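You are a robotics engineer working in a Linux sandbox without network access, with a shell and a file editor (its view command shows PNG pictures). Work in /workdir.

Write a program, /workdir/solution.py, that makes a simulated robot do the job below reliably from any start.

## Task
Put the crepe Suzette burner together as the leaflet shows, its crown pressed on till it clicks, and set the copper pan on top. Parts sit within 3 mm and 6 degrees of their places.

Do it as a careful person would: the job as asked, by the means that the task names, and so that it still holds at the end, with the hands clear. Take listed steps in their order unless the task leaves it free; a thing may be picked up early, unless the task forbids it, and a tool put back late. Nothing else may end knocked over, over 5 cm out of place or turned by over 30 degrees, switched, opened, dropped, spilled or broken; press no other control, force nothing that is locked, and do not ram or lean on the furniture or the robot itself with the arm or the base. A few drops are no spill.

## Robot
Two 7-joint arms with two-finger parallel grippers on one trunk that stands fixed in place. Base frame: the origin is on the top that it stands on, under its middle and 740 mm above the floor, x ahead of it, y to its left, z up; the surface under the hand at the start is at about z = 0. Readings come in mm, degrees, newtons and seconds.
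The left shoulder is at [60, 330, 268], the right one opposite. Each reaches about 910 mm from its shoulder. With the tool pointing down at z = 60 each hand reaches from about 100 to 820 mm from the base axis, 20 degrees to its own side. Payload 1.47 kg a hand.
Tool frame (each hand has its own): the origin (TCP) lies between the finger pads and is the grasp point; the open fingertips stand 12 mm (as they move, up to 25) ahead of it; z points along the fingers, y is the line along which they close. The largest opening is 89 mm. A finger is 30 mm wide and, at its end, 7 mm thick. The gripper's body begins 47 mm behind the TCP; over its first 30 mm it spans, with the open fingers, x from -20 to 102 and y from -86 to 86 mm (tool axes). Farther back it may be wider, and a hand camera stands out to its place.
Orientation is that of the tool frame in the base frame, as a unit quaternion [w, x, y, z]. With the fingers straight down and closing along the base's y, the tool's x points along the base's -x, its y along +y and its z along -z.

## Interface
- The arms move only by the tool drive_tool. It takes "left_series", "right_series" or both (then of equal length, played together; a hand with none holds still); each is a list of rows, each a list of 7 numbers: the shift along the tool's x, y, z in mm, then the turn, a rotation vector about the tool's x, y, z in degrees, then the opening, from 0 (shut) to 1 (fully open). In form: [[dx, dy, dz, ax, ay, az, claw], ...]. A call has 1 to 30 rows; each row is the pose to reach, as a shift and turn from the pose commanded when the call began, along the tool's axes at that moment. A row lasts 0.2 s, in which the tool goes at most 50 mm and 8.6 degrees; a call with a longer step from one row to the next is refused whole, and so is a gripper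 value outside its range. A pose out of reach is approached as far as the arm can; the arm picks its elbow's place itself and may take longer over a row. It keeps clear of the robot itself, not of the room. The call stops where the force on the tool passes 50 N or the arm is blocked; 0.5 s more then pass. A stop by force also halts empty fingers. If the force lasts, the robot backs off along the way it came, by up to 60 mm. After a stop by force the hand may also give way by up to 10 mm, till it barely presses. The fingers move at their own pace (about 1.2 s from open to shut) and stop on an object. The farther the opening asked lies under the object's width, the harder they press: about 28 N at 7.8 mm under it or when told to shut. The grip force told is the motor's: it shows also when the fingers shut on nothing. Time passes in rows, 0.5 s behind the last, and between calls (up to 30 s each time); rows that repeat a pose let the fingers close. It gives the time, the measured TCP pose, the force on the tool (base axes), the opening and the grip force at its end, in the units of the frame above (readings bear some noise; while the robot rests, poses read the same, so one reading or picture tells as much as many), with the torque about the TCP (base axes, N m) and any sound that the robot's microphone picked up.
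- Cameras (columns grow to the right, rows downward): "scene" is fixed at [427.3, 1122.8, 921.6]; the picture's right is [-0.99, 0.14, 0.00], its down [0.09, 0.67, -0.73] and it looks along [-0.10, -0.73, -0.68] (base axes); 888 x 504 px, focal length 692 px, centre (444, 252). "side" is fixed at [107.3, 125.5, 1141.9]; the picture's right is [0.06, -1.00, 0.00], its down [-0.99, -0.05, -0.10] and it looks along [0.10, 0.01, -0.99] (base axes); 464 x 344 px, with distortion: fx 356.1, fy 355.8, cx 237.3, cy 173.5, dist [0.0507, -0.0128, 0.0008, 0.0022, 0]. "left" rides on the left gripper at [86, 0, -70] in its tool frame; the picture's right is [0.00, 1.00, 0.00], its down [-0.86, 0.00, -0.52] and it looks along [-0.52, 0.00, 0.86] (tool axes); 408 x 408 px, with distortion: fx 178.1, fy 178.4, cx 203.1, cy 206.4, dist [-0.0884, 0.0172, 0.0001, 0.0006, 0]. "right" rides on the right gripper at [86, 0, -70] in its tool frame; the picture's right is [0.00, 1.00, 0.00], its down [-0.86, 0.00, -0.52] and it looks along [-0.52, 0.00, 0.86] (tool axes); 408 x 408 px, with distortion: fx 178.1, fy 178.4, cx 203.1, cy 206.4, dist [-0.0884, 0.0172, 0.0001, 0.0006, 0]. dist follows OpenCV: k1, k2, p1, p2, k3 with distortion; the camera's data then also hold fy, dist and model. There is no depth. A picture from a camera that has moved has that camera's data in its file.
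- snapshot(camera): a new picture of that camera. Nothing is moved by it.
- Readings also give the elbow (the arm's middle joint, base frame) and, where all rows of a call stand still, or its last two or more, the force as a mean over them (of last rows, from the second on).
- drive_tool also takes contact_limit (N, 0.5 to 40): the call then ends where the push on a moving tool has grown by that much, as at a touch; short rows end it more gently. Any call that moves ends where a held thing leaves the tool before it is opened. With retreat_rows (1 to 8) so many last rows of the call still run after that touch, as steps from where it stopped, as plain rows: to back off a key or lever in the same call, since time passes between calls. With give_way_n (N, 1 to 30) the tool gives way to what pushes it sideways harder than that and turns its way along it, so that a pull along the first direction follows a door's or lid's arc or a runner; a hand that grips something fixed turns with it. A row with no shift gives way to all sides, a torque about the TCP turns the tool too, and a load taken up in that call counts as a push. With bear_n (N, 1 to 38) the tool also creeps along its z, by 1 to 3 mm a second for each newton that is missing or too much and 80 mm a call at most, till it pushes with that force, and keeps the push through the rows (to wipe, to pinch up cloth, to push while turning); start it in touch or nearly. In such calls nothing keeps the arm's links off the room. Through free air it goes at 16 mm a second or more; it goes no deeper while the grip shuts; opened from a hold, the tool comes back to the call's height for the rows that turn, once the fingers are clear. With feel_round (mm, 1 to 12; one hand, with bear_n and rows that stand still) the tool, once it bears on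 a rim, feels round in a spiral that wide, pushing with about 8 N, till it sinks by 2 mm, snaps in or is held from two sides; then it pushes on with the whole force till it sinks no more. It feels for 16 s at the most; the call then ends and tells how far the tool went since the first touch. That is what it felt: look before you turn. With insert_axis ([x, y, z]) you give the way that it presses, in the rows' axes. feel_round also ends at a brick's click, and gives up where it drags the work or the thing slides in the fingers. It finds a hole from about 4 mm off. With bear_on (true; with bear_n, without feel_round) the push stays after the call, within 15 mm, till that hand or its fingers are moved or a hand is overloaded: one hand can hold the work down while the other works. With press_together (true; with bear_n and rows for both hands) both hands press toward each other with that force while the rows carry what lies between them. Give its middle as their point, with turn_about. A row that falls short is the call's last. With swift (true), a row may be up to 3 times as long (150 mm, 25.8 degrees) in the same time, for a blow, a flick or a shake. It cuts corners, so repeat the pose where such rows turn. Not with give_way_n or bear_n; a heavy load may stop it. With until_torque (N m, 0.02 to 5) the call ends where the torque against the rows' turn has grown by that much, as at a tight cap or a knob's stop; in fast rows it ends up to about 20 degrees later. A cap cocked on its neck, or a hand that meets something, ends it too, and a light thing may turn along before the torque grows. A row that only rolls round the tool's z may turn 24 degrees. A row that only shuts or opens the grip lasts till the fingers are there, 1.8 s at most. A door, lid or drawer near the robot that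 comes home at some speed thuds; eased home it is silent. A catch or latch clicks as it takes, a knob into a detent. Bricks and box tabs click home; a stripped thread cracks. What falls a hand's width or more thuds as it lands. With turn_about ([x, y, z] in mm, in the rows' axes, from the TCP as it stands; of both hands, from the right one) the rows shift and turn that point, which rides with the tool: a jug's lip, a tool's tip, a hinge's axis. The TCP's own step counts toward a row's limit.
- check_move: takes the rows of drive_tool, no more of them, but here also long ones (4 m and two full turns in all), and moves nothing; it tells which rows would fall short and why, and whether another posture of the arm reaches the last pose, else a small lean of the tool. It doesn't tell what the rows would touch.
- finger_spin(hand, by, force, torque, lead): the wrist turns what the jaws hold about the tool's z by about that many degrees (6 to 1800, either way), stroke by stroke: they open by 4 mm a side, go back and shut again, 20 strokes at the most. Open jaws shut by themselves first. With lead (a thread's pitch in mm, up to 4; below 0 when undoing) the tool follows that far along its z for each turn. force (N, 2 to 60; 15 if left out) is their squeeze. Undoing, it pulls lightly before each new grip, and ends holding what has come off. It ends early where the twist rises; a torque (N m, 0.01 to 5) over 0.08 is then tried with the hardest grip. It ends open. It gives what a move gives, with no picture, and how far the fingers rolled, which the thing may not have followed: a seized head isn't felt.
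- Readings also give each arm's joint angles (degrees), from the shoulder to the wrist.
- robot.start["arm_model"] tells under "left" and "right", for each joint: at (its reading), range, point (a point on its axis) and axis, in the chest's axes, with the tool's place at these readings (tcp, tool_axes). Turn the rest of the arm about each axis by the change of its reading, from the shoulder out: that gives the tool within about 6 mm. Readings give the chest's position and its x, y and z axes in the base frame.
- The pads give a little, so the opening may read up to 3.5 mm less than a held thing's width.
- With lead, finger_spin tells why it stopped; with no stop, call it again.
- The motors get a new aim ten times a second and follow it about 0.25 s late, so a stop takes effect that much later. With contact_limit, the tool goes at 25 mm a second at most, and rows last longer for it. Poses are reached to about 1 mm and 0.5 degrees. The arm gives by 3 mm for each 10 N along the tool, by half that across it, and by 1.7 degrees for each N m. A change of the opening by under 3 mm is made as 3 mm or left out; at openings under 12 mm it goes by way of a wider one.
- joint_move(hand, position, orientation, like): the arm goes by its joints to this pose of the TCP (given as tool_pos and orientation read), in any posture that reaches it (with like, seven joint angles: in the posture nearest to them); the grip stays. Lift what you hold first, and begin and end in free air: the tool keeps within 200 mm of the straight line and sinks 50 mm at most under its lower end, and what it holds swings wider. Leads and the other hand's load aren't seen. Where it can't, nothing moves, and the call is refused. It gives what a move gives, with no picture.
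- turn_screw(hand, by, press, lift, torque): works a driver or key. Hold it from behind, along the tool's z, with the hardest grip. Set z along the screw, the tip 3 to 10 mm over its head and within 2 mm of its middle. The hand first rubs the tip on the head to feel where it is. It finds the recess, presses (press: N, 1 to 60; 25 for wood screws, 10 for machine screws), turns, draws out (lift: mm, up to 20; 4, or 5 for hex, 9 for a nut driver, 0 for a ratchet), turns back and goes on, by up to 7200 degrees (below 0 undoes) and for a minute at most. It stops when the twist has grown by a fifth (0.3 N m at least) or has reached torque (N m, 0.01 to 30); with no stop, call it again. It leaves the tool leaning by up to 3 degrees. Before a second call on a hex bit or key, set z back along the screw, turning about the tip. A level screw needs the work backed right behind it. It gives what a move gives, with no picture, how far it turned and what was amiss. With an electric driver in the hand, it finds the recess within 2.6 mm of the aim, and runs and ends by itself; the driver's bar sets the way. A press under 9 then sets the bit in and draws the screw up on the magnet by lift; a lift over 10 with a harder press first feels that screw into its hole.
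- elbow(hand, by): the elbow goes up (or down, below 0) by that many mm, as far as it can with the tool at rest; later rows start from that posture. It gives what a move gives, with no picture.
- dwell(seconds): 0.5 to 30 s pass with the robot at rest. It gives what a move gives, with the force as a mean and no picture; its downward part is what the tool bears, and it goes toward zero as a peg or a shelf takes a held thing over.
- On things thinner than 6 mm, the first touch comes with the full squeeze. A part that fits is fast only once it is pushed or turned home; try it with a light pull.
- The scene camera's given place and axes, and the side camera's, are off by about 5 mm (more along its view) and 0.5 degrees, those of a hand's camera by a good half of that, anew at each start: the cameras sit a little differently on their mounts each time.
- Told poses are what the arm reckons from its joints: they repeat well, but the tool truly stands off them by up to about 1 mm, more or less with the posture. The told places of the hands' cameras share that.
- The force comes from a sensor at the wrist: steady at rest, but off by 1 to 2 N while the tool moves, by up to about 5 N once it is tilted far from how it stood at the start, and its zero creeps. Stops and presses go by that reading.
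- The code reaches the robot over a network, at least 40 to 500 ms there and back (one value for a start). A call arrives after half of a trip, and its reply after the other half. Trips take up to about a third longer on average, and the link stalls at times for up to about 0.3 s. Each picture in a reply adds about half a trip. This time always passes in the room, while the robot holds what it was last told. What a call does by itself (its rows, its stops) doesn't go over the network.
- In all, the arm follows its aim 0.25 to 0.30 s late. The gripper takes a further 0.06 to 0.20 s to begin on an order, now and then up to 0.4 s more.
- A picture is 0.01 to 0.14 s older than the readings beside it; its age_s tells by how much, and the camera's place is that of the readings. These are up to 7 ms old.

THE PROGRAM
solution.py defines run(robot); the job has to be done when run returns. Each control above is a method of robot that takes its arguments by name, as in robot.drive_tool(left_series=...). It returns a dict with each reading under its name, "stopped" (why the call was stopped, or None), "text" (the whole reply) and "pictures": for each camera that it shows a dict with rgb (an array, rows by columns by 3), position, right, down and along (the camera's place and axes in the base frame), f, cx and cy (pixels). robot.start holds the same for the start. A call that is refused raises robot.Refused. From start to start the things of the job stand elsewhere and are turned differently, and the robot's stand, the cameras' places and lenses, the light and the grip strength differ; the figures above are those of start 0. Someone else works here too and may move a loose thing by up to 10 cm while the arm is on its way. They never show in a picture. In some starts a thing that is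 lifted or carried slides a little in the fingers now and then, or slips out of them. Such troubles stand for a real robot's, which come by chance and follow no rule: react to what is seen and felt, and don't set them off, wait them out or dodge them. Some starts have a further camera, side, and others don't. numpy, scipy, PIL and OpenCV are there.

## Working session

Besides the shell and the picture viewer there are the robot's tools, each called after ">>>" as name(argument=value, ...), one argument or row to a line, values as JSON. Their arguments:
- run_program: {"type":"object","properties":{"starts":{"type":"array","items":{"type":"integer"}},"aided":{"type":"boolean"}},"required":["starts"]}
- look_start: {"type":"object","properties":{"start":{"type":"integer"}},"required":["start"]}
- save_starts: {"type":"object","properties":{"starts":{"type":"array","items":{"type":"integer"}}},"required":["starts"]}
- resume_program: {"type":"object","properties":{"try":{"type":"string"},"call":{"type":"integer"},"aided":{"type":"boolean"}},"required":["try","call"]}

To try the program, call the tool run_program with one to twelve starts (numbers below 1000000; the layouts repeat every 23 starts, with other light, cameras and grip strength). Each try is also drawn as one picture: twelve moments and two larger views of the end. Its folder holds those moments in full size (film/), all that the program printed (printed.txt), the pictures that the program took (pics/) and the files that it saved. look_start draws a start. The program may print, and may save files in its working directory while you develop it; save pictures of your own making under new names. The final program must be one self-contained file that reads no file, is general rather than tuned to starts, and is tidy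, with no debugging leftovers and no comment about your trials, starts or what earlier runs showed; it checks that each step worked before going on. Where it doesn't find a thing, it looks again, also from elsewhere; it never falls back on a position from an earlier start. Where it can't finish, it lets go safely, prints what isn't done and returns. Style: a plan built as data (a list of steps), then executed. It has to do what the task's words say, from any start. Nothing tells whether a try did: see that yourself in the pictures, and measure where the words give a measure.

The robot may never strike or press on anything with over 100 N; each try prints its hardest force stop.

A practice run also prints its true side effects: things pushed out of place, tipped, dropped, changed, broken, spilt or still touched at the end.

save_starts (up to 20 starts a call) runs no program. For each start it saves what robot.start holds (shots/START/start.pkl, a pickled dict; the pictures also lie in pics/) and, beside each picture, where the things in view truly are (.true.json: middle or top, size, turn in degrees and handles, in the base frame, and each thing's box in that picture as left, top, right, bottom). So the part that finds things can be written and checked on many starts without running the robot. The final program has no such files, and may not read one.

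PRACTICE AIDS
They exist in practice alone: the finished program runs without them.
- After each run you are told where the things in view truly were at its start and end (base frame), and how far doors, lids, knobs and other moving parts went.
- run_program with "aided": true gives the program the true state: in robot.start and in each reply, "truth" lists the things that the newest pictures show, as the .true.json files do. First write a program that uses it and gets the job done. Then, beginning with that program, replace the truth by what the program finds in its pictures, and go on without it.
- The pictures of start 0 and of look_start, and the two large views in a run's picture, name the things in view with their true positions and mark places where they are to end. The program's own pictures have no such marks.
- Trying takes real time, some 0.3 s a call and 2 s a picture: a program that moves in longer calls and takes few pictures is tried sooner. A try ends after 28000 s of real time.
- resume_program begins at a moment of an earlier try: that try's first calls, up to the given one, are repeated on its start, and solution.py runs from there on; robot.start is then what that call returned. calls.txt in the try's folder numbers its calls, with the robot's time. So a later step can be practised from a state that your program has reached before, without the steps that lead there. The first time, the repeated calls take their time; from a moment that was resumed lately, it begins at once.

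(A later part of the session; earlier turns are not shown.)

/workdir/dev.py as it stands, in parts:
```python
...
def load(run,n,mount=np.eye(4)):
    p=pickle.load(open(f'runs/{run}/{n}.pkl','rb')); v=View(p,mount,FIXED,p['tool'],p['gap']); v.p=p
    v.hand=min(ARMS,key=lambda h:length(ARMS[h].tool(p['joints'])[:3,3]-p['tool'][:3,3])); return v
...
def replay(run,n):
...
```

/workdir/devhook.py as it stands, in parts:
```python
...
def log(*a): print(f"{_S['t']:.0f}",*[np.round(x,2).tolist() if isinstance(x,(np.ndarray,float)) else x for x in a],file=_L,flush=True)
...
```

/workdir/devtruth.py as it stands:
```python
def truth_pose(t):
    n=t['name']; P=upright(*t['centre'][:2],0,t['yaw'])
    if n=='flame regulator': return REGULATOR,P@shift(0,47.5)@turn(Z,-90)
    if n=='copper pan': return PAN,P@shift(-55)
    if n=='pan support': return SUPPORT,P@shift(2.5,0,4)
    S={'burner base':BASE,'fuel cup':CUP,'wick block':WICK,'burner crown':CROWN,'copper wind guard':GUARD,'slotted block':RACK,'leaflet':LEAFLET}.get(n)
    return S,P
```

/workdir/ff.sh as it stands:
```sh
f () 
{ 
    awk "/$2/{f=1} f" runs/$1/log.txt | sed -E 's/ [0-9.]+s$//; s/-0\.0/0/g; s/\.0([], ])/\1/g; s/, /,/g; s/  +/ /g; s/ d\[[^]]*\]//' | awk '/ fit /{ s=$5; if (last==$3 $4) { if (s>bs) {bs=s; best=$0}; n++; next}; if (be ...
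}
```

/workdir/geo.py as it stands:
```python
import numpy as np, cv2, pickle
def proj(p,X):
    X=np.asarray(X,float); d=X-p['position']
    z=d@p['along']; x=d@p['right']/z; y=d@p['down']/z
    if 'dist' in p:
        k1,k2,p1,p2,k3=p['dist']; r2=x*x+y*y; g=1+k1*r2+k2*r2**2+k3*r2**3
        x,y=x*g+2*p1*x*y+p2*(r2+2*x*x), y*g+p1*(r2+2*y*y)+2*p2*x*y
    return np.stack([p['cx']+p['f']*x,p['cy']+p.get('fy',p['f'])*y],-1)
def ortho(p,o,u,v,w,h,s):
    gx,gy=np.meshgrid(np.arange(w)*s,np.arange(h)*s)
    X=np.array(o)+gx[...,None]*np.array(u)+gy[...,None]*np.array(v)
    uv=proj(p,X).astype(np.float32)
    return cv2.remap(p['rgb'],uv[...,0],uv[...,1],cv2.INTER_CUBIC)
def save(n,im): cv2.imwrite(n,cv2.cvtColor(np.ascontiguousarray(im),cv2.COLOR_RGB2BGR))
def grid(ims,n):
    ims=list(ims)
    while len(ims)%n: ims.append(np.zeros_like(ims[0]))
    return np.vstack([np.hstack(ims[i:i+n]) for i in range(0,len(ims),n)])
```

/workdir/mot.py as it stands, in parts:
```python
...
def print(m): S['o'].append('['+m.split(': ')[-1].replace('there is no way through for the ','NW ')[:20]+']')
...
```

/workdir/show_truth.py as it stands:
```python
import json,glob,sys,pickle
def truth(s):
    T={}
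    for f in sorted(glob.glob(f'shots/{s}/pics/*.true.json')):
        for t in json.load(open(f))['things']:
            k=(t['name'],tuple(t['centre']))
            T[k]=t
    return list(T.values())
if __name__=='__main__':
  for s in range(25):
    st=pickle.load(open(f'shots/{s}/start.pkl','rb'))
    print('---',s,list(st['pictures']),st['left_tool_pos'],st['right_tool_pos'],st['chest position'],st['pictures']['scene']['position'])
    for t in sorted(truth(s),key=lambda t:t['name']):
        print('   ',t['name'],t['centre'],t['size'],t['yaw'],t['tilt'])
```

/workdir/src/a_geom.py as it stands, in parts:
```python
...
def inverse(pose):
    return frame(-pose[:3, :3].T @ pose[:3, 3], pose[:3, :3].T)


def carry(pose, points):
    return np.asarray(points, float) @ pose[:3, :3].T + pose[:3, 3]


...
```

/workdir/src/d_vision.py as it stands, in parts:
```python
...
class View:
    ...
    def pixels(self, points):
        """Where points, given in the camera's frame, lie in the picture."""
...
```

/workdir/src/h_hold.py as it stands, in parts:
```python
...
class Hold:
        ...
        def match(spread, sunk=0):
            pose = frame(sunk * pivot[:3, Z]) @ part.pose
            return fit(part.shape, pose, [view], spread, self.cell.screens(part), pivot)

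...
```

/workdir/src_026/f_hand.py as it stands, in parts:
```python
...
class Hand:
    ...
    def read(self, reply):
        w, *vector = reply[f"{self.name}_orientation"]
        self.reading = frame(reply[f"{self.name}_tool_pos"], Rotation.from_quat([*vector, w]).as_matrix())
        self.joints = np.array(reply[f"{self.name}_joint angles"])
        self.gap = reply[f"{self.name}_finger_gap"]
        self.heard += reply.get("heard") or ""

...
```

>>> run_program(
  starts=[27,34,30,33,35,36,37,38],
  aided=true,
)

```text
start 27: the program ran to its end; ended at 1195 s after 509 calls; force stops 0; side effects: none; picture: runs/027_start27/film.png
truly, at the start (base frame, mm): burner base middle [237.0, -324.0, 36.0], turned -96.0 degrees; fuel cup middle [286.0, 92.0, 18.0], turned 116.0 degrees; wick block middle [172.0, 9.0, 27.0], turned 44.0 degrees; flame regulator middle [179.0, -100.0, 8.0], turned -94.0 degrees; copper wind guard middle [425.0, -198.0, 42.0], turned -72.0 degrees; pan support middle [419.0, -14.0, 29.0], turned -103.0 degrees; pan support middle [463.0, -24.0, 29.0], turned -103.0 degrees; pan support middle [507.0, -34.0, 29.0], turned -103.0 degrees; copper pan middle [360.0, -571.0, 22.0], turned 178.0 degrees; burner crown middle [322.0, 264.0, 7.0], turned 56.0 degrees; slotted block middle [463.0, -26.0, 8.0], turned -103.0 degrees; leaflet middle [675.0, -313.0, 133.0], turned -90.0 degrees; bag of sugar middle [707.0, 270.0, 69.0], turned -100.0 degrees
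truly, at the end (base frame, mm): burner base middle [283.0, -320.0, 36.0], turned -92.0 degrees; flame regulator middle [237.0, -320.0, 72.0], turned -92.0 degrees; copper wind guard middle [283.0, -320.0, 58.0], turned -92.0 degrees; pan support middle [257.0, -271.0, 95.0], turned 118.0 degrees; pan support middle [339.0, -321.0, 95.0], turned -2.0 degrees; pan support middle [254.0, -368.0, 95.0], turned -121.0 degrees; copper pan middle [284.0, -379.0, 134.0], turned -92.0 degrees
set pan support 1 in its notch: the pan support is not where it was
set pan support 1 in its notch: the pan support is not where it was
set pan support 2 in its notch: the pan support is not where it was
set pan support 3 in its notch: the pan support is not where it was
The burner is put together and the pan is on top.

start 34: the program ran to its end; ended at 334 s after 82 calls; force stops 0; side effects: none; picture: runs/027_start34/film.png
truly, at the start (base frame, mm): burner base middle [364.0, 155.0, 36.0], turned 93.0 degrees; fuel cup middle [122.0, 134.0, 18.0], turned -29.0 degrees; wick block middle [163.0, 482.0, 27.0], turned -89.0 degrees; flame regulator middle [207.0, 239.0, 8.0], turned 179.0 degrees; copper wind guard middle [180.0, -46.0, 42.0], turned -112.0 degrees; pan support middle [349.0, 325.0, 29.0], turned -90.0 degrees; pan support middle [394.0, 325.0, 29.0], turned -90.0 degrees; pan support middle [439.0, 325.0, 29.0], turned -90.0 degrees; copper pan middle [326.0, -387.0, 22.0], turned -177.0 degrees; burner crown middle [364.0, 424.0, 7.0], turned 37.0 degrees; leaflet middle [602.0, 19.0, 133.0], turned -87.0 degrees; slotted block middle [394.0, 323.0, 8.0], turned -90.0 degrees; bag of sugar middle [657.0, 620.0, 69.0], turned -100.0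 degrees
truly, at the end (base frame, mm): burner base middle [364.0, 155.0, 36.0], turned 93.0 degrees; fuel cup middle [122.0, 134.0, 18.0], turned -29.0 degrees; wick block middle [163.0, 482.0, 27.0], turned -89.0 degrees; flame regulator middle [207.0, 239.0, 8.0], turned 179.0 degrees; copper wind guard middle [180.0, -46.0, 42.0], turned -112.0 degrees; pan support middle [349.0, 325.0, 29.0], turned -90.0 degrees; pan support middle [394.0, 325.0, 29.0], turned -90.0 degrees; pan support middle [439.0, 325.0, 29.0], turned -90.0 degrees; copper pan middle [326.0, -387.0, 22.0], turned -177.0 degrees; burner crown middle [364.0, 424.0, 7.0], turned 37.0 degrees; slotted block middle [394.0, 323.0, 8.0], turned -90.0 degrees
set the fuel cup in the base's ring: no hand can bring the fuel cup to its place
set the fuel cup in the base's ring: no hand can bring the fuel cup to its place
set the fuel cup in the base's ring: no hand can bring the fuel cup to its place
set the fuel cup in the base's ring: no hand can bring the fuel cup to its place
set the fuel cup in the base's ring: no hand can bring the fuel cup to its place
set the fuel cup in the base's ring: no hand can bring the fuel cup to its place
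set the fuel cup in the base's ring: no hand can bring the fuel cup to its place
Not done: set the fuel cup in the base's ring; put the wick block in the cup; set the crown over the stem; press the crown on till

start 30: the program ran to its end; ended at 1108 s after 479 calls; force stops 0; side effects: none; picture: runs/027_start30/film.png
truly, at the start (base frame, mm): burner base middle [379.0, 211.0, 36.0], turned -24.0 degrees; fuel cup middle [199.0, 617.0, 18.0], turned 147.0 degrees; wick block middle [376.0, 633.0, 27.0], turned -50.0 degrees; flame regulator middle [92.0, 467.0, 8.0], turned -151.0 degrees; copper wind guard middle [540.0, 6.0, 42.0], turned 174.0 degrees; pan support middle [315.0, 548.0, 29.0], turned -114.0 degrees; pan support middle [357.0, 530.0, 29.0], turned -114.0 degrees; pan support middle [398.0, 512.0, 29.0], turned -114.0 degrees; copper pan middle [435.0, -229.0, 22.0], turned 22.0 degrees; burner crown middle [520.0, 587.0, 7.0], turned -161.0 degrees; leaflet middle [639.0, 312.0, 133.0], turned -87.0 degrees
truly, at the end (base frame, mm): burner base middle [379.0, 211.0, 36.0], turned -24.0 degrees; flame regulator middle [361.0, 168.0, 72.0], turned -23.0 degrees; copper wind guard middle [380.0, 211.0, 58.0], turned -24.0 degrees; pan support middle [324.0, 205.0, 95.0], turned -175.0 degrees; pan support middle [403.0, 261.0, 95.0], turned 65.0 degrees; pan support middle [413.0, 165.0, 95.0], turned -54.0 degrees; copper pan middle [429.0, 188.0, 134.0], turned -24.0 degrees; slotted block middle [356.0, 528.0, 8.0], turned -114.0 degrees
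set pan support 1 in its notch: the pan support is not where it was
set pan support 2 in its notch: the pan support is not where it was
set pan support 2 in its notch: the fingers have missed the pan support
set pan support 3 in its notch: the pan support is not where it was
The burner is put together and the pan is on top.

start 33: the program ran to its end; ended at 2060 s after 771 calls; force stops 0; side effects: none; picture: runs/027_start33/film.png
truly, at the start (base frame, mm): burner base middle [404.0, 157.0, 36.0], turned -54.0 degrees; fuel cup middle [232.0, 235.0, 18.0], turned 68.0 degrees; wick block middle [403.0, 645.0, 27.0], turned -116.0 degrees; flame regulator middle [491.0, 439.0, 8.0], turned -160.0 degrees; copper wind guard middle [179.0, -31.0, 42.0], turned -146.0 degrees; pan support middle [278.0, 384.0, 29.0], turned -85.0 degrees; pan support middle [323.0, 388.0, 29.0], turned -85.0 degrees; pan support middle [367.0, 392.0, 29.0], turned -85.0 degrees; copper pan middle [358.0, -331.0, 22.0], turned -75.0 degrees; burner crown middle [250.0, 492.0, 7.0], turned 33.0 degrees; slotted block middle [323.0, 386.0, 8.0], turned -85.0 degrees; leaflet middle [674.0, 159.0, 133.0], turned -89.0 degrees
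truly, at the end (base frame, mm): burner base middle [404.0, 157.0, 36.0], turned -54.0 degrees; wick block middle [405.0, 156.0, 55.0], turned -157.0 degrees; flame regulator middle [366.0, 128.0, 72.0], turned -53.0 degrees; copper wind guard middle [404.0, 156.0, 58.0], turned -54.0 degrees; pan support middle [353.0, 179.0, 95.0], turned 157.0 degrees; pan support middle [411.0, 101.0, 95.0], turned -83.0 degrees; pan support middle [450.0, 189.0, 95.0], turned 36.0 degrees; copper pan middle [436.0, 112.0, 134.0], turned -54.0 degrees; burner crown middle [404.0, 156.0, 57.0], turned -28.0 degrees; slotted block middle [323.0, 386.0, 8.0], turned -85.0 degrees
set the fuel cup in the base's ring: the fuel cup is not where it was
set the crown over the stem: the burner crown is not where it was
set pan support 1 in its notch: the pan support is not where it was
set pan support 1 in its notch: the pan support is not where it was
set pan support 1 in its notch: the fingers have missed the pan support
set pan support 2 in its notch: the pan support is not where it was
set pan support 2 in its notch: the pan support is not where it was
set pan support 2 in its notch: the pan support is nowhere to be seen
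set pan support 3 in its notch: the pan support is not where it was
set pan support 3 in its notch: the pan support does not go in
set pan support 3 in its notch: the pan support is not where it was
The burner is put together and the pan is on top.

start 35: the program ran to its end; ended at 3871 s after 1108 calls; force stops 0; side effects: none; picture: runs/027_start35/film.png
truly, at the start (base frame, mm): burner base middle [240.0, 191.0, 36.0], turned 100.0 degrees; fuel cup middle [381.0, 251.0, 18.0], turned -173.0 degrees; wick block middle [208.0, 554.0, 27.0], turned -78.0 degrees; flame regulator middle [236.0, 412.0, 8.0], turned -19.0 degrees; copper wind guard middle [422.0, 93.0, 42.0], turned -82.0 degrees; pan support middle [412.0, 528.0, 29.0], turned -122.0 degrees; pan support middle [450.0, 504.0, 29.0], turned -122.0 degrees; pan support middle [488.0, 480.0, 29.0], turned -122.0 degrees; copper pan middle [333.0, -249.0, 22.0], turned 16.0 degrees; burner crown middle [363.0, 717.0, 7.0], turned 114.0 degrees; leaflet middle [656.0, 246.0, 133.0], turned -93.0 degrees
truly, at the end (base frame, mm): burner base middle [240.0, 191.0, 36.0], turned 100.0 degrees; flame regulator middle [288.0, 199.0, 72.0], turned 100.0 degrees; copper wind guard middle [241.0, 191.0, 58.0], turned 99.0 degrees; pan support middle [261.0, 244.0, 95.0], turned 70.0 degrees; pan support middle [186.0, 182.0, 95.0], turned -171.0 degrees; pan support middle [467.0, 431.0, 26.0], turned -123.0 degrees; copper pan middle [333.0, -249.0, 22.0], turned 16.0 degrees; slotted block middle [450.0, 503.0, 8.0], turned -122.0 degrees
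set the crown over the stem: the fingers have missed the burner crown
set the crown over the stem: the burner crown is not where it was
set pan support 1 in its notch: the pan support is not where it was
set pan support 1 in its notch: the pan support is nowhere to be seen
set pan support 1 in its notch: the pan support is nowhere to be seen
set pan support 1 in its notch: the pan support is nowhere to be seen
set pan support 1 in its notch: the pan support is nowhere to be seen
set pan support 1 in its notch: the pan support is nowhere to be seen
set pan support 2 in its notch: the pan support is not where it was
set pan support 3 in its notch: the pan support is not where it was
set pan support 3 in its notch: the pan support is nowhere to be seen
set pan support 3 in its notch: the pan support is nowhere to be seen
set pan support 3 in its notch: the pan support is nowhere to be seen
set pan support 3 in its notch: the pan support is nowhere to be seen
set pan support 3 in its notch: the pan support is nowhere to be seen
set pan support 3 in its notch: the pan support is nowhere to be seen
Not done: set pan support 3 in its notch; set the pan on top; take the hands away

start 36: the program ran to its end; ended at 540 s after 274 calls; force stops 1, the hardest at 50 N; side effects: none; picture: runs/027_start36/film.png
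truly, at the start (base frame, mm): burner base middle [263.0, -211.0, 36.0], turned -176.0 degrees; fuel cup middle [-22.0, -180.0, 18.0], turned 42.0 degrees; wick block middle [61.0, -117.0, 27.0], turned -118.0 degrees; flame regulator middle [343.0, 27.0, 8.0], turned -3.0 degrees; copper wind guard middle [487.0, -135.0, 42.0], turned -141.0 degrees; pan support middle [75.0, 118.0, 29.0], turned -39.0 degrees; pan support middle [104.0, 153.0, 29.0], turned -39.0 degrees; pan support middle [132.0, 188.0, 29.0], turned -39.0 degrees; copper pan middle [622.0, -350.0, 22.0], turned -32.0 degrees; burner crown middle [174.0, 288.0, 7.0], turned 6.0 degrees; leaflet middle [572.0, 100.0, 133.0], turned -46.0 degrees
truly, at the end (base frame, mm): burner base middle [263.0, -211.0, 36.0], turned -176.0 degrees; fuel cup middle [263.0, -211.0, 42.0], turned 149.0 degrees; wick block middle [264.0, -212.0, 55.0], turned -130.0 degrees; flame regulator middle [261.0, -164.0, 72.0], turned -176.0 degrees; copper wind guard middle [263.0, -211.0, 58.0], turned -176.0 degrees; pan support middle [231.0, -101.0, 4.0], turned 125.0 degrees; pan support middle [104.0, 153.0, 29.0], turned -39.0 degrees; pan support middle [132.0, 188.0, 29.0], turned -39.0 degrees; copper pan middle [622.0, -350.0, 22.0], turned -32.0 degrees; burner crown middle [263.0, -211.0, 57.0], turned 71.0 degrees; bag of sugar middle [167.0, 549.0, 69.0], turned -55.0 degrees; slotted block middle [105.0, 152.0, 8.0], turned -39.0 degrees; leaflet middle [572.0, 100.0, 133.0], turned -46.0 degrees
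lay the regulator on the crown: the fingers have missed the flame regulator
lay the regulator on the crown: the flame regulator is not where it was
set pan support 1 in its notch: the left arm was stopped: stopped (left hand): the force on the tool passed its limit at 50 N (the
set pan support 1 in its notch: the pan support is not where it was
set pan support 1 in its notch: the pan support is not where it was
set pan support 1 in its notch: no hand can bring the pan support to its place
set pan support 1 in its notch: no hand can bring the pan support to its place
set pan support 1 in its notch: no hand can bring the pan support to its place
set pan support 1 in its notch: no hand can bring the pan support to its place
Not done: set pan support 1 in its notch; set pan support 2 in its notch; set pan support 3 in its notch; set the pan on top; take

start 37: the program ran to its end; ended at 861 s after 347 calls; force stops 0; side effects: none; picture: runs/027_start37/film.png
truly, at the start (base frame, mm): burner base middle [166.0, 57.0, 36.0], turned 95.0 degrees; fuel cup middle [184.0, 534.0, 18.0], turned -131.0 degrees; wick block middle [441.0, 298.0, 27.0], turned 12.0 degrees; flame regulator middle [286.0, 284.0, 8.0], turned 113.0 degrees; copper wind guard middle [184.0, -175.0, 42.0], turned -146.0 degrees; pan support middle [238.0, 415.0, 29.0], turned -79.0 degrees; pan support middle [282.0, 423.0, 29.0], turned -79.0 degrees; pan support middle [326.0, 432.0, 29.0], turned -79.0 degrees; copper pan middle [415.0, -330.0, 22.0], turned -89.0 degrees; burner crown middle [411.0, 179.0, 7.0], turned 117.0 degrees; leaflet middle [621.0, 115.0, 133.0], turned -88.0 degrees; slotted block middle [282.0, 421.0, 8.0], turned -79.0 degrees; can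 of fruit middle [657.0, -420.0, 58.0], turned -96.0 degrees
truly, at the end (base frame, mm): burner base middle [166.0, 57.0, 36.0], turned 95.0 degrees; wick block middle [166.0, 57.0, 55.0], turned -28.0 degrees; flame regulator middle [213.0, 60.0, 72.0], turned 94.0 degrees; copper wind guard middle [166.0, 56.0, 58.0], turned 95.0 degrees; pan support middle [238.0, 415.0, 29.0], turned -79.0 degrees; pan support middle [282.0, 423.0, 29.0], turned -79.0 degrees; pan support middle [362.0, 126.0, 21.0], turned 20.0 degrees; copper pan middle [415.0, -330.0, 22.0], turned -89.0 degrees; burner crown middle [165.0, 56.0, 57.0], turned 92.0 degrees; slotted block middle [282.0, 421.0, 8.0], turned -79.0 degrees
find the parts: the fuel cup is nowhere to be seen
find the parts: the fuel cup is nowhere to be seen
set pan support 1 in its notch: the pan support is not where it was
set pan support 1 in its notch: no hand can bring the pan support to its place
set pan support 1 in its notch: no hand can bring the pan support to its place
set pan support 1 in its notch: no hand can bring the pan support to its place
set pan support 1 in its notch: no hand can bring the pan support to its place
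set pan support 1 in its notch: no hand can bring the pan support to its place
set pan support 1 in its notch: no hand can bring the pan support to its place
Not done: set pan support 1 in its notch; set pan support 2 in its notch; set pan support 3 in its notch; set the pan on top; take

start 38: the program ran to its end; ended at 693 s after 386 calls; force stops 0; side effects: none; picture: runs/027_start38/film.png
truly, at the start (base frame, mm): burner base middle [261.0, -226.0, 36.0], turned 172.0 degrees; fuel cup middle [232.0, 148.0, 18.0], turned 177.0 degrees; wick block middle [16.0, 100.0, 27.0], turned -7.0 degrees; flame regulator middle [226.0, -57.0, 8.0], turned -109.0 degrees; copper wind guard middle [236.0, -463.0, 42.0], turned -97.0 degrees; pan support middle [123.0, 62.0, 29.0], turned -88.0 degrees; pan support middle [168.0, 63.0, 29.0], turned -88.0 degrees; pan support middle [213.0, 65.0, 29.0], turned -88.0 degrees; copper pan middle [384.0, -673.0, 22.0], turned -5.0 degrees; burner crown middle [460.0, 131.0, 7.0], turned 88.0 degrees; leaflet middle [561.0, -285.0, 133.0], turned -92.0 degrees; can of fruit middle [607.0, -770.0, 58.0], turned -96.0 degrees; bag of sugar middle [607.0, 270.0, 69.0], turned -100.0 degrees
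truly, at the end (base frame, mm): burner base middle [261.0, -226.0, 36.0], turned 172.0 degrees; fuel cup middle [262.0, -226.0, 42.0], turned 138.0 degrees; wick block middle [262.0, -227.0, 55.0], turned -1.0 degrees; flame regulator middle [269.0, -180.0, 72.0], turned 171.0 degrees; copper wind guard middle [262.0, -226.0, 58.0], turned 171.0 degrees; pan support middle [314.0, -207.0, 95.0], turned 21.0 degrees; pan support middle [218.0, -191.0, 95.0], turned 141.0 degrees; pan support middle [253.0, -282.0, 95.0], turned -99.0 degrees; copper pan middle [208.0, -216.0, 134.0], turned 171.0 degrees; burner crown middle [262.0, -226.0, 57.0], turned 64.0 degrees
set pan support 1 in its notch: the pan support is not where it was
set pan support 3 in its notch: the pan support is not where it was
The burner is put together and the pan is on top.
```

```bash
cd /workdir; . ./ff.sh; f 027_start34 'find the parts' | grep -v "joint\|drive" | cut -c1-150 | head -24; echo; f 027_start37 'find the parts' | grep -v "joint\|drive" | cut -c1-150 | head -40
```

```text
0 ===== find the parts
28 fit base v[5,6,7,8,9,10,11,12] s0.46 e3510 err[-2.4 -3 z0.5/0 y5.9 t0.1/0] x6
28 fit pan v[5,6,7,8,9,10,11,12] s0.59 e1093 err[-2.1 -1 z0.1/0 y-0.6 t0.0/0] x6
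28 fit guard v[5,6,7,8,9,10,11,12] s0.40 e1556 err[3.1 1.5 z-1.1/0 y0.4 t0.0/0] x12
28 fit block v[5,6,7,8,9,10,11,12] s0.55 e1005 err[1.1 4.1 z-3.1/0 y0.4 t0.0/0] x6
28 fit crown v[5,6,7,8,9,10,11,12] s0.43 e315 err[-0.8 1.8 z-0.6/0 y0 t0.0/0] x6
28 fit block v[5,6,7,8,9,10,11,12] s0.32 e266 err[0.6 0.3 z-0.8/0 y0 t0.0/0] x6
67 fit block v[13,14] s0.32 e191 err[-39.8 -349.8 z0.1/0 y0 t0.0/0] x7
74 fit block v[13,14,15] s0.38 e287 err[-46.6 -346.2 z2.7/0 y0 t6.6/0] x20
114 fit block v[16,17] s0.50 e138 err[-42.5 -348.9 z-0.2/0 y0 t0.1/0] x7
120 fit block v[16,17,18] s0.60 e179 err[-40.3 -348.1 z-3.6/0 y0 t5.2/0] x20
152 fit block v[19,20] s0.57 e190 err[-5.5 0.6 z-0.3/0 y0 t0.0/0] x7
159 fit block v[19,20,21] s0.45 e272 err[-5.7 0.4 z-1.7/0 y0 t0.1/0] x20
190 fit block v[22,23] s0.25 e163 err[474.2 -908.5 z-0.2/0 y0 t0.1/0] x7
198 fit block v[22,23,24] s0.26 e250 err[477.3 -898.9 z0.0/0 y0 t0.0/0] x20
224 fit regulator v[5,6,7,8,9,10,11,12] s0.47 e1109 err[-2 -2.3 z-0.5/0 y-0.9 t0.0/0] x6
224 fit cup v[5,6,7,8,9,10,11,12] s0.30 e57 err[559.5 -671.3 z0/0 y0 t0.0/0] x6
238 fit cup v[25,26] s0.32 e250 err[504.9 -524.4 z0.2/0 y0 t0.0/0] x7
246 fit cup v[25,26,27] s0.44 e154 err[610.3 -558.2 z25.0/0 y0 t97.9/0] x20
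272 fit cup v[28,29] s0.29 e263 err[506.4 -532.3 z0.1/0 y0 t0.0/0] x7
278 fit cup v[28,29,30] s0.60 e185 err[586.2 -646.7 z20.8/0 y0 t90.1/0] x20
304 fit cup v[31,32] s0.31 e266 err[505.2 -517.8 z0.1/0 y0 t0.0/0] x7
310 fit cup v[31,32,33] s0.67 e224 err[585.5 -645.1 z22.7/0 y0 t84.0/0] x20
310 ===== set the fuel cup in the base's ring

0 ===== find the parts
23 fit base v[5,6,7,8,9,10,11,12] s0.38 e2797 err[1.6 1.6 z0.2/0 y1.1 t0.0/0] x6
23 fit pan v[5,6,7,8,9,10,11,12] s0.41 e1378 err[2.7 2.7 z-1.0/0 y-0.4 t0.1/0] x6
23 fit guard v[5,6,7,8,9,10,11,12] s0.28 e1500 err[-1.1 -2.6 z0.9/0 y1.9 t0.0/0] x12
23 fit block v[5,6,7,8,9,10,11,12] s0.37 e1027 err[-10.5 -5 z-0.5/0 y0.1 t0.0/0] x6
23 fit crown v[5,6,7,8,9,10,11,12] s0.47 e375 err[3.8 1.1 z1.1/0 y0 t0.0/0] x6
23 fit block v[5,6,7,8,9,10,11,12] s0.32 e321 err[4.7 3.2 z0.7/0 y0 t0.0/0] x6
23 fit regulator v[5,6,7,8,9,10,11,12] s0.28 e954 err[3.5 1.9 z0.3/0 y0.8 t0.0/0] x6
23 fit cup v[5,6,7,8,9,10,11,12] s0.33 e63 err[505.7 -1114.7 z0.0/0 y0 t0.1/0] x6
58 fit cup v[13,14] s0.48 e369 err[-2 0.5 z0.2/0 y0 t0.2/0] x7
65 fit cup v[13,14,15] s0.48 e519 err[1.4 0.3 z-6.3/0 y0 t0.9/0] x20
98 fit cup v[16,17] s0.20 e215 err[483.5 77.7 z0/0 y0 t0.0/0] x7
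101 fit cup v[16,17,18] s0.35 e194 err[473 70.7 z38.5/0 y0 t92.3/0] x20
134 fit cup v[19,20] s0.32 e267 err[451.4 -930.1 z0.1/0 y0 t0.0/0] x7
137 fit cup v[19,20,21] s0.30 e175 err[528.7 -1079.9 z28.5/0 y0 t95.0/0] x20
155 PRINT find the parts: the fuel cup is nowhere to be seen
176 fit cup v[5,6,7,8,9,10,11,12,22,23,24,25,26,27,28,29] s0.29 e232 err[494.3 -1050.2 z-0.6/0 y0 t0.0/0] x6
184 fit cup v[30,31] s0.43 e363 err[1 2.6 z0.0/0 y0 t0.0/0] x7
191 fit cup v[30,31,32] s0.48 e516 err[0.9 0.3 z-6.9/0 y0 t1.6/0] x20
221 fit cup v[33,34] s0.31 e266 err[444.6 -907.9 z0/0 y0 t0.0/0] x7
227 fit cup v[33,34,35] s0.38 e193 err[555.1 -1049.8 z30.6/0 y0 t103.3/0] x20
254 fit cup v[36,37] s0.19 e216 err[483.5 77.7 z-0.1/0 y0 t0.0/0] x7
256 fit cup v[36,37,38] s0.34 e194 err[472.5 70.3 z38.3/0 y0 t92.1/0] x20
280 PRINT find the parts: the fuel cup is nowhere to be seen
299 fit cup v[5,6,7,8,9,10,11,12,22,23,24,25,26,27,28,29,39,40,41,42,43,44,45,46] s0.34 e1217 err[-10.3 -4 z0.5/0 y0 t0.1/0] x6
299 ===== set the fuel cup in the base's ring
299 --- choice left cost 5.54 grasp 1 tilt 15.0
310 fit base v[47] s0.81 e783 err[2.3 -2.4 z5.6/0 y-0.6 t0.1/0] x1
314 fit base v[48] s0.86 e876 err[-2 -0.6 z6.8/0 y-0.7 t0.4/0] x1
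320 fit base v[49] s0.76 e773 err[0 2.6 z6.7/0 y-1.2 t0.5/0] x1
322 fit base v[50] s0.85 e752 err[1.8 1.4 z5.9/0 y-0.7 t0.2/0] x1
326 fit base v[51] s0.88 e834 err[-1.4 -3.2 z5.9/0 y-0.9 t0.2/0] x1
326 mount [05,-1.24,7.15,0.18,0.39,-0.32] score 0.75 err[0 0.3 z-0.2/0 y-0.3 t0.0/0]
332 fit cup v[52] s0.86 e213 err[0.4 0.8 z-0.6/0 y0 t0.1/0] x1
332 fit block v[52] s0.73 e641 err[1.5 1 z-0.5/0 y0.3 t0.0/0] x1
336 fit cup v[53] s0.80 e217 err[0.1 0.8 z-0.3/0 y0 t0.0/0] x1
336 fit cup v[52,53] s0.83 e431 err[0.4 1.1 z0/0 y0 t0.0/0] x1
340 fit cup v[54] s0.69 e164 err[0.2 0.2 z-0.2/0 y0 t0.2/0] x6
340 held z -0.17 off [-0.1,-0.1,-0.2,0,0.1,0.1]
342 fit cup v[55] s0.65 e169 err[0.3 -0.3 z28.4/28 y0 t0.2/0] x6
```

```bash
cd /workdir; . ./ff.sh; f 027_start35 'DROP' | grep -v "joint\|drive" | cut -c1-130 | head -12; f 027_start35 'set pan support 3' | grep -v "joint\|drive" | cut -c1-130 | sed -n '/DROP/,$p' | head -8;  f 027_start36 'set pan support 1' | cut -c1-160 | sed -n '8,60p' | grep -v "^[0-9]* fit [bgc]"
```

```text
503 DROP pan support [197.12,303.28,65.76]
506 PRINT set pan support 1 in its notch: the pan support is not where it was
516 fit block v[83,84] s0.84 e738 err[0.1 1.9 z-0.3/0 y0.4 t0.1/0] x7
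533 fit block v[85,86,87] s0.81 e1621 err[0.1 1.9 z0.0/0 y0.3 t0.0/0] x1
533 fit support v[85,86,87] s0.80 e373 err[0.2 1.7 z3.5/4 y0.5 t0.1/0] x7
543 fit support v[88,89] s0.40 e103 err[18.2 17.1 z3.9/-13 y-142.6 t90.0/66] x7
551 fit support v[88,89,90] s0.47 e248 err[115.2 -42.3 z51.4/4 y-153.6 t137.7/0] x124
619 fit support v[91,92,93,94,95,96,97,98,99,100] s0.22 e128 err[270.9 20.1 z0.1/4 y35.4 t0.0/0] x6
632 fit support v[101,102] s0.26 e181 err[277.6 174.3 z-0.1/4 y33.1 t0.0/0] x7
642 fit support v[101,102,103] s0.34 e197 err[303.8 73.5 z5.1/4 y13 t46.2/0] x20
682 fit support v[104,105] s0.26 e183 err[277.2 220.8 z-0.3/4 y32.9 t0.1/0] x7
692 fit support v[104,105,106] s0.25 e227 err[241.1 24.3 z8.1/4 y-146.7 t53.8/0] x20
2467 DROP pan support [243.64,272.73,43.68]
2471 PRINT set pan support 3 in its notch: the pan support is not where it was
2480 fit support v[281,282] s0.39 e178 err[-1.3 -0.5 z-0.1/-13 y0.3 t0.0/66] x7
2489 fit support v[281,282,283] s0.37 e241 err[101.3 -106 z12.2/-13 y27.1 t56.7/66] x124
2554 fit support v[284,285,286,287,288,289,290,291,292,293] s0.24 e128 err[291.9 70.1 z0.1/-13 y35.6 t0.1/66] x6
2567 fit support v[294,295] s0.24 e178 err[297.6 248 z0/-13 y32.7 t0.0/66] x7
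2576 fit support v[294,295,296] s0.27 e190 err[268.3 83.8 z4.4/-13 y20.8 t52.8/66] x20
2614 fit support v[297,298] s0.21 e178 err[298.3 195.4 z-0.2/-13 y33 t0.0/66] x7
394 PRINT set pan support 1 in its notch: the left arm was stopped: stopped (left hand): the force on the tool passed its limit at 50 N (the readings are from a
394 --- choice left cost 8.39 grasp 0 tilt 0.0
396 joint r [505.7,-328.8,394.8] F [0,0,0] gap 27.9 q [-2,-5,2,95,0,90,0] dq 1.9 
398 drive l [413.4,382.2,792.7] F [1,-2,-1] gap 22.1 
400 joint l [326.9,0.3,559.3] F [0,0,0] gap 22.1 q [52,-46,-4,137,53,24,-65] dq 0.52 
402 joint l [93,103.6,163.3] F [0,0,-1] gap 22.1 q [86,-49,-4,166,-4,63,-134] dq 0.13 
407 drive l [93.7,102.1,98.3] F [0,0,-1] gap 22.1 
407 fit support v[80] s0.77 e107 err[-0.4 -0.5 z4.1/4 y-0.2 t0.1/0] x1
407 fit support v[79,80] s0.73 e205 err[-0.5 -0.4 z4.0/4 y-0.2 t0.1/0] x1
410 drive l [93.8,102.2,52.8] F [0,0,-1] gap 22.1 
412 drive l [93.8,102.2,52.8] F [0,0,-1] gap 7.5 
412 fit support v[81] s0.79 e57 err[0 -1.1 z0.3/4 y0.2 t1.0/0] x6
412 held z 4.48 off [0,-0.3,-0.3,-0.2,-0.2,-0.2]
414 drive l [93.4,102.3,81.5] F [0,0,-2] gap 7.5 
414 fit support v[82] s0.88 e65 err[-0.7 -0.5 z33.0/32 y-0.2 t0.3/0] x6
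414 held z 33.04 off [0,-0.4,-0.3,-0.2,-0.2,0]
417 joint l [125.3,91.6,94.4] F [0,0,-2] gap 7.5 q [83,-34,-11,171,-8,43,-128] dq 0.3 
418 joint l [137.1,78.4,92.6] F [0,0,-2] gap 7.5 q [82,-29,-11,168,-7,40,-113] dq 0.64 
418 DROP pan support [-146.96,293.06,44.33]
420 drive l [137,78.5,92.5] F [0,0,-1] gap 22.8 
421 drive l [137,78.6,92.4] F [0,0,-1] gap 0 
421 PRINT set pan support 1 in its notch: the pan support is not where it was
423 drive l [136.5,79.2,179.4] F [0,0,-1] gap 0 
426 joint l [139.1,123.4,240.2] F [0,0,-1] gap 0 q [78,-42,1,149,-9,84,-40] dq 1.74 
429 joint l [67,81.9,239.9] F [0,0,0] gap 0 q [73,-44,1,152,16,77,70] dq 2.94 
429 fit support v[83,84] s0.38 e215 err[42.5 -8.7 z-0.1/4 y89.9 t0.0/0] x7
436 joint l [144.9,30.4,300.5] F [0,0,-1] gap 0 q [89,-47,-9,147,-13,66,-154] dq 0.13 
436 fit support v[83,84,85] s0.72 e312 err[-23.5 4.4 z11.9/-13 y0.3 t65.9/66] x59
471 joint l [308.3,330.3,342.8] F [0,0,-1] gap 0 q [0,-45,0,135,0,90,0] dq 0.1 
472 joint r [408.4,-59.3,263.3] F [0,0,0] gap 27.9 q [18,-2,22,112,-5,76,-17] dq 15.33 
474 joint r [155.1,53.8,140.1] F [0,0,0] gap 27.9 q [63,2,18,129,-11,62,-32] dq 5.83 
478 joint r [113.3,78.4,140] F [0,0,0] gap 27.9 q [75,-4,8,137,1,47,82] dq 7.9 
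480 joint r [189.9,89.4,413] F [0,0,0] gap 27.9 q [62,-27,13,122,-6,59,27] dq 1.5 
485 joint r [156.4,102.7,139.7] F [0,0,0] gap 27.9 q [74,-6,5,144,-9,28,-154] dq 4.64 
485 fit support v[86,87,88] s0.72 e357 err[-23.6 4.5 z14.7/-13 y1 t66.5/66] x3
485 --- choice left cost 5.77 grasp 11 tilt 30.0
489 joint r [420.4,-233.9,361.6] F [0,0,0] gap 27.9 q [15,-20,0,115,0,85,0] dq 0.3 
491 drive l [308.4,329.5,342.8] F [0,0,-1] gap 22.1 
493 joint l [180.1,71.3,169.9] F [0,-1,1] gap 22.1 q [59,-9,-10,138,20,81,30] dq 2.28 
493 fit support v[89] s0.87 e113 err[-24.8 4.5 z13.1/-13 y0.1 t66.1/66] x1
497 drive l [179.5,71.3,103.2] F [1,0,1] gap 22.1 
497 fit support v[90] s0.85 e99 err[-24.2 4.5 z13.9/-13 y0 t66.0/66] x1
497 fit support v[89,90] s0.86 e212 err[-24.3 4.5 z13.7/-13 y0 t66.0/66] x1
500 drive l [179.7,71.7,59.2] F [0,0,1] gap 22.1 
502 drive l [179.7,71.7,59.2] F [0,0,1] gap 7.5 
502 fit support v[91] s0.77 e55 err[-24.4 3.8 z14.5/-13 y0.7 t66.9/66] x6
502 held z 14.52 off [0.3,-0.3,-0.5,-0.1,-1,0]
504 drive l [180.3,71.6,87.3] F [0,0,0] gap 7.5 
504 fit support v[92] s0.80 e60 err[-25.6 3.9 z43.2/15 y0.2 t67.9/66] x6
504 held z 42.72 off [0.3,-0.3,-0.5,0,-1,0]
506 joint l [179.9,71.1,170] F [0,-1,0] gap 7.5 q [56,-9,-8,138,20,81,30] dq 1.43 
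```

```bash
cd /workdir; cat > crop.py <<'E'
exec(open('dev.py').read())
from PIL import Image
def crops(items,half=60,z=3,cols=4,out='v/a.png'):
    ims=[]
    for run,n,p in items:
        c,v=replay(run,n); uv=v.pixels(carry(inverse(v.pose),np.array([p],float)))[0].astype(int).clip(0,407)
        im=np.pad(v.rgb,((half,half),(half,half),(0,0)))[uv[1]:uv[1]+2*half,uv[0]:uv[0]+2*half]
        im=cv2.resize((255*np.clip(im/215.,0,1)**.6).astype(np.uint8),None,fx=z,fy=z,interpolation=cv2.INTER_CUBIC); cv2.putText(im,f'{run[-7:]} v{n}',(2,12),0,.45,(255,0,255),1); ims.append(im)
    while len(ims)%cols: ims.append(ims[0]*0)
    Image.fromarray(np.vstack([np.hstack(ims[i:i+cols]) for i in range(0,len(ims),cols)])).save(out)
E
grep -m4 -A0 "fit support v\[[0-9]*, [0-9]*, [0-9]*\]" runs/027_start35/log.txt | cut -c1-50 | tail -1; grep "DROP" runs/027_start3[3567]/log.txt
```

```text
475   fit support v[76, 77, 78] s0.82 e360 d[-1.8,
runs/027_start33/log.txt:440 DROP pan support [80.99, 89.2, 71.42]
runs/027_start33/log.txt:1083 DROP pan support [-66.92, 202.96, 41.11]
runs/027_start33/log.txt:1743 DROP pan support [-47.56, 86.06, 110.0]
runs/027_start35/log.txt:503 DROP pan support [197.12, 303.28, 65.76]
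runs/027_start35/log.txt:2060 DROP pan support [125.83, 210.25, 17.95]
runs/027_start35/log.txt:2467 DROP pan support [243.64, 272.73, 43.68]
runs/027_start36/log.txt:418 DROP pan support [-146.96, 293.06, 44.33]
runs/027_start37/log.txt:566 DROP pan support [110.51, 33.53, 110.75]
```

```bash
cd /workdir; grep -v " fit \|plain\|cand" runs/027_start36/log.txt | awk '$1>=345 && $1<=400' | cut -c1-230; grep -n "39[0-9]\.\|38[0-9]\." runs/027_start36/calls.txt | cut -c1-400 | head; ls runs/027_start36/film
```

```text
346 drive l [320.4, -207.8, 146.8] F [-0.0, 0.0, -1.0] gap 16.7  
348 drive l [320.2, -207.6, 231.6] F [0.0, 0.0, -1.0] gap 16.7  
348 DONE guard [-0.4, 0.2, 0.3, 0.0, 0.0, -0.1] err[-0.5 -0.3 z17.3/16.0 y-0.3 t0.1/0] 
348 ===== see which way the pan supports face
352 joint l [423.2, 102.7, 340.7] F [0.0, 0.0, -1.0] gap 16.7 q [28, -10, 6, 109, -3, 81, -9] dq 0.3  
354 joint l [308.3, 329.4, 343.4] F [-1.0, -0.0, -0.0] gap 16.7 q [0, -45, 0, 135, 0, 90, 0] dq 0.2  
357 joint r [433.2, -238.7, 268.0] F [0.0, 0.0, 0.0] gap 27.9 q [2, -16, 9, 126, 6, 72, -55] dq 0.38  
360 joint r [137.8, 152.6, 139.7] F [-0.0, 0.0, 0.0] gap 27.9 q [54, 13, 22, 117, 12, 55, -111] dq 2.23  
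363 joint r [46.0, -57.8, 280.7] F [-0.0, 0.0, 0.0] gap 27.9 q [56, -12, 15, 125, 24, 106, -156] dq 0.52  
368 joint r [229.7, 57.3, 180.2] F [0.0, 0.0, 0.0] gap 27.9 q [37, -6, 35, 131, -12, 56, 59] dq 4.65  
369 joint r [86.4, 135.2, 140.7] F [0.0, 1.0, 1.0] gap 27.9 q [45, 1, 45, 134, -21, 37, 67] dq 7.42  
371 joint r [224.8, 58.1, 179.4] F [-0.0, 1.0, 0.0] gap 27.9 q [53, -9, 16, 136, -4, 49, 31] dq 2.36  
373 joint r [94.5, 129.6, 139.7] F [-0.0, 0.0, 0.0] gap 27.9 q [60, -2, 27, 139, -12, 30, 37] dq 6.31  
373 ===== set pan support 1 in its notch
373 --- choice right cost 5.38 grasp 1 tilt 15.0
383 joint r [431.2, -251.0, 253.6] F [1.0, 0.0, 0.0] gap 27.9 q [3, -24, 13, 137, -6, 60, 18] dq 0.2  
386 joint r [202.3, -533.4, 343.0] F [0.0, 0.0, 0.0] gap 27.9 q [-54, -45, -1, 135, 0, 90, 1] dq 1.5  
390 joint l [263.3, 252.6, 504.5] F [1.0, 1.0, -2.0] gap 16.7 q [56, -49, -7, 110, 160, -75, 1] dq 158.38  
392 joint l [418.4, 377.6, 739.1] F [1.0, -2.0, -2.0] gap 16.7 q [26, -45, -5, 108, 118, -24, 6] dq 1.45  
394 joint l [414.2, 382.0, 793.6] F [1.0, -1.0, -2.0] gap 16.7 q [17, -43, -3, 107, 109, -14, 6] dq 42.6 STOP stopped (left hand): the force on the tool passed its limit  
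394 PRINT set pan support 1 in its notch: the left arm was stopped: stopped (left hand): the force on the tool passed its limit at 50 N (the readings are from after the stop); the commanded pose is now the measured one
394 --- choice left cost 8.39 grasp 0 tilt 0.0
396 joint r [505.7, -328.8, 394.8] F [0.0, 0.0, 0.0] gap 27.9 q [-2, -5, 2, 95, 0, 90, 0] dq 1.9  
398 drive l [413.4, 382.2, 792.7] F [1.0, -2.0, -1.0] gap 22.1  
400 joint l [326.9, 0.3, 559.3] F [0.0, 0.0, 0.0] gap 22.1 q [52, -46, -4, 137, 53, 24, -65] dq 0.52  
211:211 383.4 s joint_move
212:212 385.5 s joint_move
213:213 390.3 s joint_move
214:214 392.1 s joint_move
215:215 393.5 s joint_move
216:216 395.7 s joint_move
217:217 397.8 s drive_tool
00_0s.png
01_20s.png
02_67s.png
03_94s.png
04_119s.png
05_149s.png
06_180s.png
07_227s.png
08_284s.png
09_354s.png
10_417s.png
11_540s.png
```

```bash
cd /workdir; python - <<'E'
import glob,re,numpy as np,pickle
n=0;Q=[]
for d in sorted(glob.glob('runs/02*')):
    try: L=open(d+'/log.txt').read().split('\n')
    except: continue
    last={}
    for l in L:
        m=re.match(r'(\d+) joint (\w) (\[.*?\]).*q (\[.*?\]) dq ([\d.]+)(.*)',l)
        if m:
            n+=1; q=eval(m[4]); Q.append(q+[float(m[5])])
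            if float(m[5])>16: print(d[5:],m[1],m[2],m[3],last.get(m[2]),'->',q,m[5],m[6][:30])
            last[m[2]]=q
print(n); Q=np.array(Q)
for lo in range(140,185,5): s=(abs(Q[:,6])>=lo)&(abs(Q[:,6])<lo+5); print(lo,s.sum(),Q[s,7].mean().round(1) if s.any() else '',end=' | ')
print(pickle.load(open('shots/0/start.pkl','rb'))['arm_model']['left']['range'])
E
grep -c REFUSED runs/02[3-7]*/log.txt | grep -v ":0"; grep -h REFUSED runs/02[3-7]*/log.txt | cut -c1-150 | tail -20; grep -h STOP runs/02[3-7]*/log.txt | grep -v "grown\|touch\|left the tool" | cut -c1-200 | head
```

```text
020_start7 442 l [489.7, 303.0, 115.7] [-11, 3, 7, 144, -1, 33, 97] -> [-6, 2, 10, 134, -1, 43, 118] 20.67   
022_start1 195 l [77.6, -128.6, 151.9] [73, 14, -5, 135, 45, 46, 44] -> [80, -4, 1, 140, 48, 35, 86] 16.22   
022_start6 423 r [197.0, 25.1, 65.4] [85, 9, -3, 136, 0, 35, -63] -> [79, 1, -10, 146, 0, 33, -11] 19.92  STOP stopped (right hand): th
022_start6 566 l [56.9, 152.6, 154.8] [53, 1, -12, 140, -105, -28, -34] -> [53, -1, -7, 150, -150, -62, -10] 30.41   
023_start11 356 l [165.5, -20.5, 141.1] [15, 10, 0, 70, 0, 100, 0] -> [43, -2, 28, 132, 4, 64, 9] 21.04   
023_start13 574 l [211.3, 9.1, 66.0] [69, 6, 1, 138, -7, 65, -9] -> [70, 10, 6, 134, -25, 60, -30] 23.76  STOP stopped (left hand): the
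023_start13 591 r [160.1, 18.8, 139.8] [34, -5, 2, 95, 0, 90, 0] -> [50, -2, 22, 133, 4, 64, 10] 20.12   
023_start13 665 l [233.9, 243.7, 510.4] [0, -45, 0, 135, 0, 90, 0] -> [55, -49, -2, 110, 162, -78, 1] 166.01   
023_start18 535 l [254.4, -72.2, 139.8] [53, -1, 14, 137, 21, 37, 111] -> [47, 2, 17, 130, -1, 48, -115] 17.24   
023_start18 548 l [176.1, 333.8, 448.5] [4, -36, 11, 128, 4, 80, -60] -> [16, -69, 2, 126, -9, 112, 41] 58.28   
023_start18 656 l [-39.9, 283.6, 555.9] [16, -33, 2, 89, 7, 123, 10] -> [82, -53, 12, 91, 14, 136, 110] 88.35   
025_start20 136 l [241.0, 70.4, 144.4] [78, -3, -17, 147, 10, 65, 13] -> [75, 2, -17, 129, -4, 79, -7] 16.6   
025_start20 137 l [300.6, 105.0, 162.0] [75, 2, -17, 129, -4, 79, -7] -> [69, 2, -21, 125, -7, 82, -12] 18.18   
025_start22 210 l [412.3, 448.1, 136.6] [-5, 10, 7, 70, -1, 100, 1] -> [-17, -2, -6, 134, 10, 61, 31] 20.92   
026_start30 192 l [402.8, 352.7, 78.3] [-13, 8, 0, 133, 12, 51, 31] -> [-10, 2, 4, 141, 3, 52, 8] 16.25   
026_start30 194 l [405.1, 337.0, 90.6] [-10, 2, 4, 141, 3, 52, 8] -> [-8, 0, 5, 140, 4, 54, 8] 16.28   
027_start30 1028 l [308.6, 299.1, 177.2] [-39, -4, 30, 134, 14, 86, -123] -> [-33, -2, 36, 130, 4, 94, -97] 17.96   
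027_start33 715 l [479.7, 262.7, 140.5] [-15, -8, 19, 141, 4, 47, -19] -> [-10, -2, 19, 134, 1, 47, 108] 18.98   
027_start35 2217 l [635.9, 608.2, 238.4] [-32, 26, 5, 84, 10, 61, 128] -> [-30, 32, 3, 71, 5, 74, 120] 56.68  STOP stopped (left hand): the
027_start36 390 l [263.3, 252.6, 504.5] [0, -45, 0, 135, 0, 90, 0] -> [56, -49, -7, 110, 160, -75, 1] 158.38   
027_start36 394 l [414.2, 382.0, 793.6] [26, -45, -5, 108, 118, -24, 6] -> [17, -43, -3, 107, 109, -14, 6] 42.6  STOP stopped (left hand): the
027_start36 508 l [166.3, 16.7, 202.3] [56, -9, -8, 138, 20, 81, 30] -> [62, -16, -5, 138, 23, 72, -1] 45.17  STOP stopped (left hand): the
5299
140 53 2.0 | 145 63 2.0 | 150 57 1.9 | 155 41 1.3 | 160 18 1.6 | 165 5 1.9 | 170 8 2.6 | 175 0  | 180 0  | [[-175.0, 175.0], [-116.0, 118.0], [-175.0, 175.0], [-3.0, 181.0], [-175.0, 175.0], [-95.0, 178.0], [-175.0, 175.0]]
runs/023_start18/log.txt:1
runs/026_start27/log.txt:1
runs/026_start28/log.txt:1
runs/027_start33/log.txt:1
763 REFUSED joint_move left [-57.0, -72.0, -2.0, 120.0, -3.0, 141.0, 15.0] it found no way there; nothing moved
327 REFUSED joint_move right [9.0, -48.0, -9.0, 168.0, -2.0, 90.0, 8.0] it found no way there; nothing moved
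626 REFUSED joint_move right [81.0, -8.0, -21.0, 152.0, 106.0, 18.0, 50.0] it found no way there; nothing moved
1798 REFUSED joint_move left [51.0, -14.0, -2.0, 153.0, -45.0, 83.0, 147.0] it found no way there; nothing moved
101 drive r [403.2, 158.0, 62.8] F [0.0, -0.0, -0.0] gap 49.1 STOP stopped in row 8 (right hand): the force on the tool changed 
106 drive r [404.5, 158.8, 64.0] F [0.0, 0.0, -0.0] gap 49.1 STOP stopped in row 4 (right hand): the force on the tool changed 
112 drive r [406.4, 159.1, 62.3] F [-1.0, -0.0, 0.0] gap 49.1 STOP stopped in row 5 (right hand): the force on the tool changed 
117 drive r [408.4, 159.6, 63.5] F [0.0, 0.0, -1.0] gap 49.1 STOP stopped in row 4 (right hand): the force on the tool changed 
122 drive r [406.2, 159.3, 60.7] F [0.0, -0.0, -0.0] gap 48.9 STOP stopped in row 6 (right hand): the force on the tool changed 
211 drive l [404.8, 156.1, 87.9] F [-0.0, 1.0, 1.0] gap 13.6 STOP stopped in row 16 (left hand): the force on the tool changed 
267 drive l [404.7, 156.9, 76.6] F [0.0, 1.0, -1.0] gap 57.3 STOP stopped in row 16 (left hand): the force on the tool changed HEARD snap
319 drive l [324.4, 97.3, 92.6] F [-0.0, 1.0, 1.0] gap 16.0 STOP stopped in row 11 (left hand): the force on the tool changed 
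392 drive l [398.2, 213.7, 101.2] F [-0.0, 0.0, -2.0] gap 4.8 STOP stopped in row 24 (left hand): the force on the tool changed 
465 drive l [469.1, 203.9, 118.6] F [-0.0, 0.0, 0.0] gap 7.6 STOP stopped in row 16 (left hand): the force on the tool changed 
```

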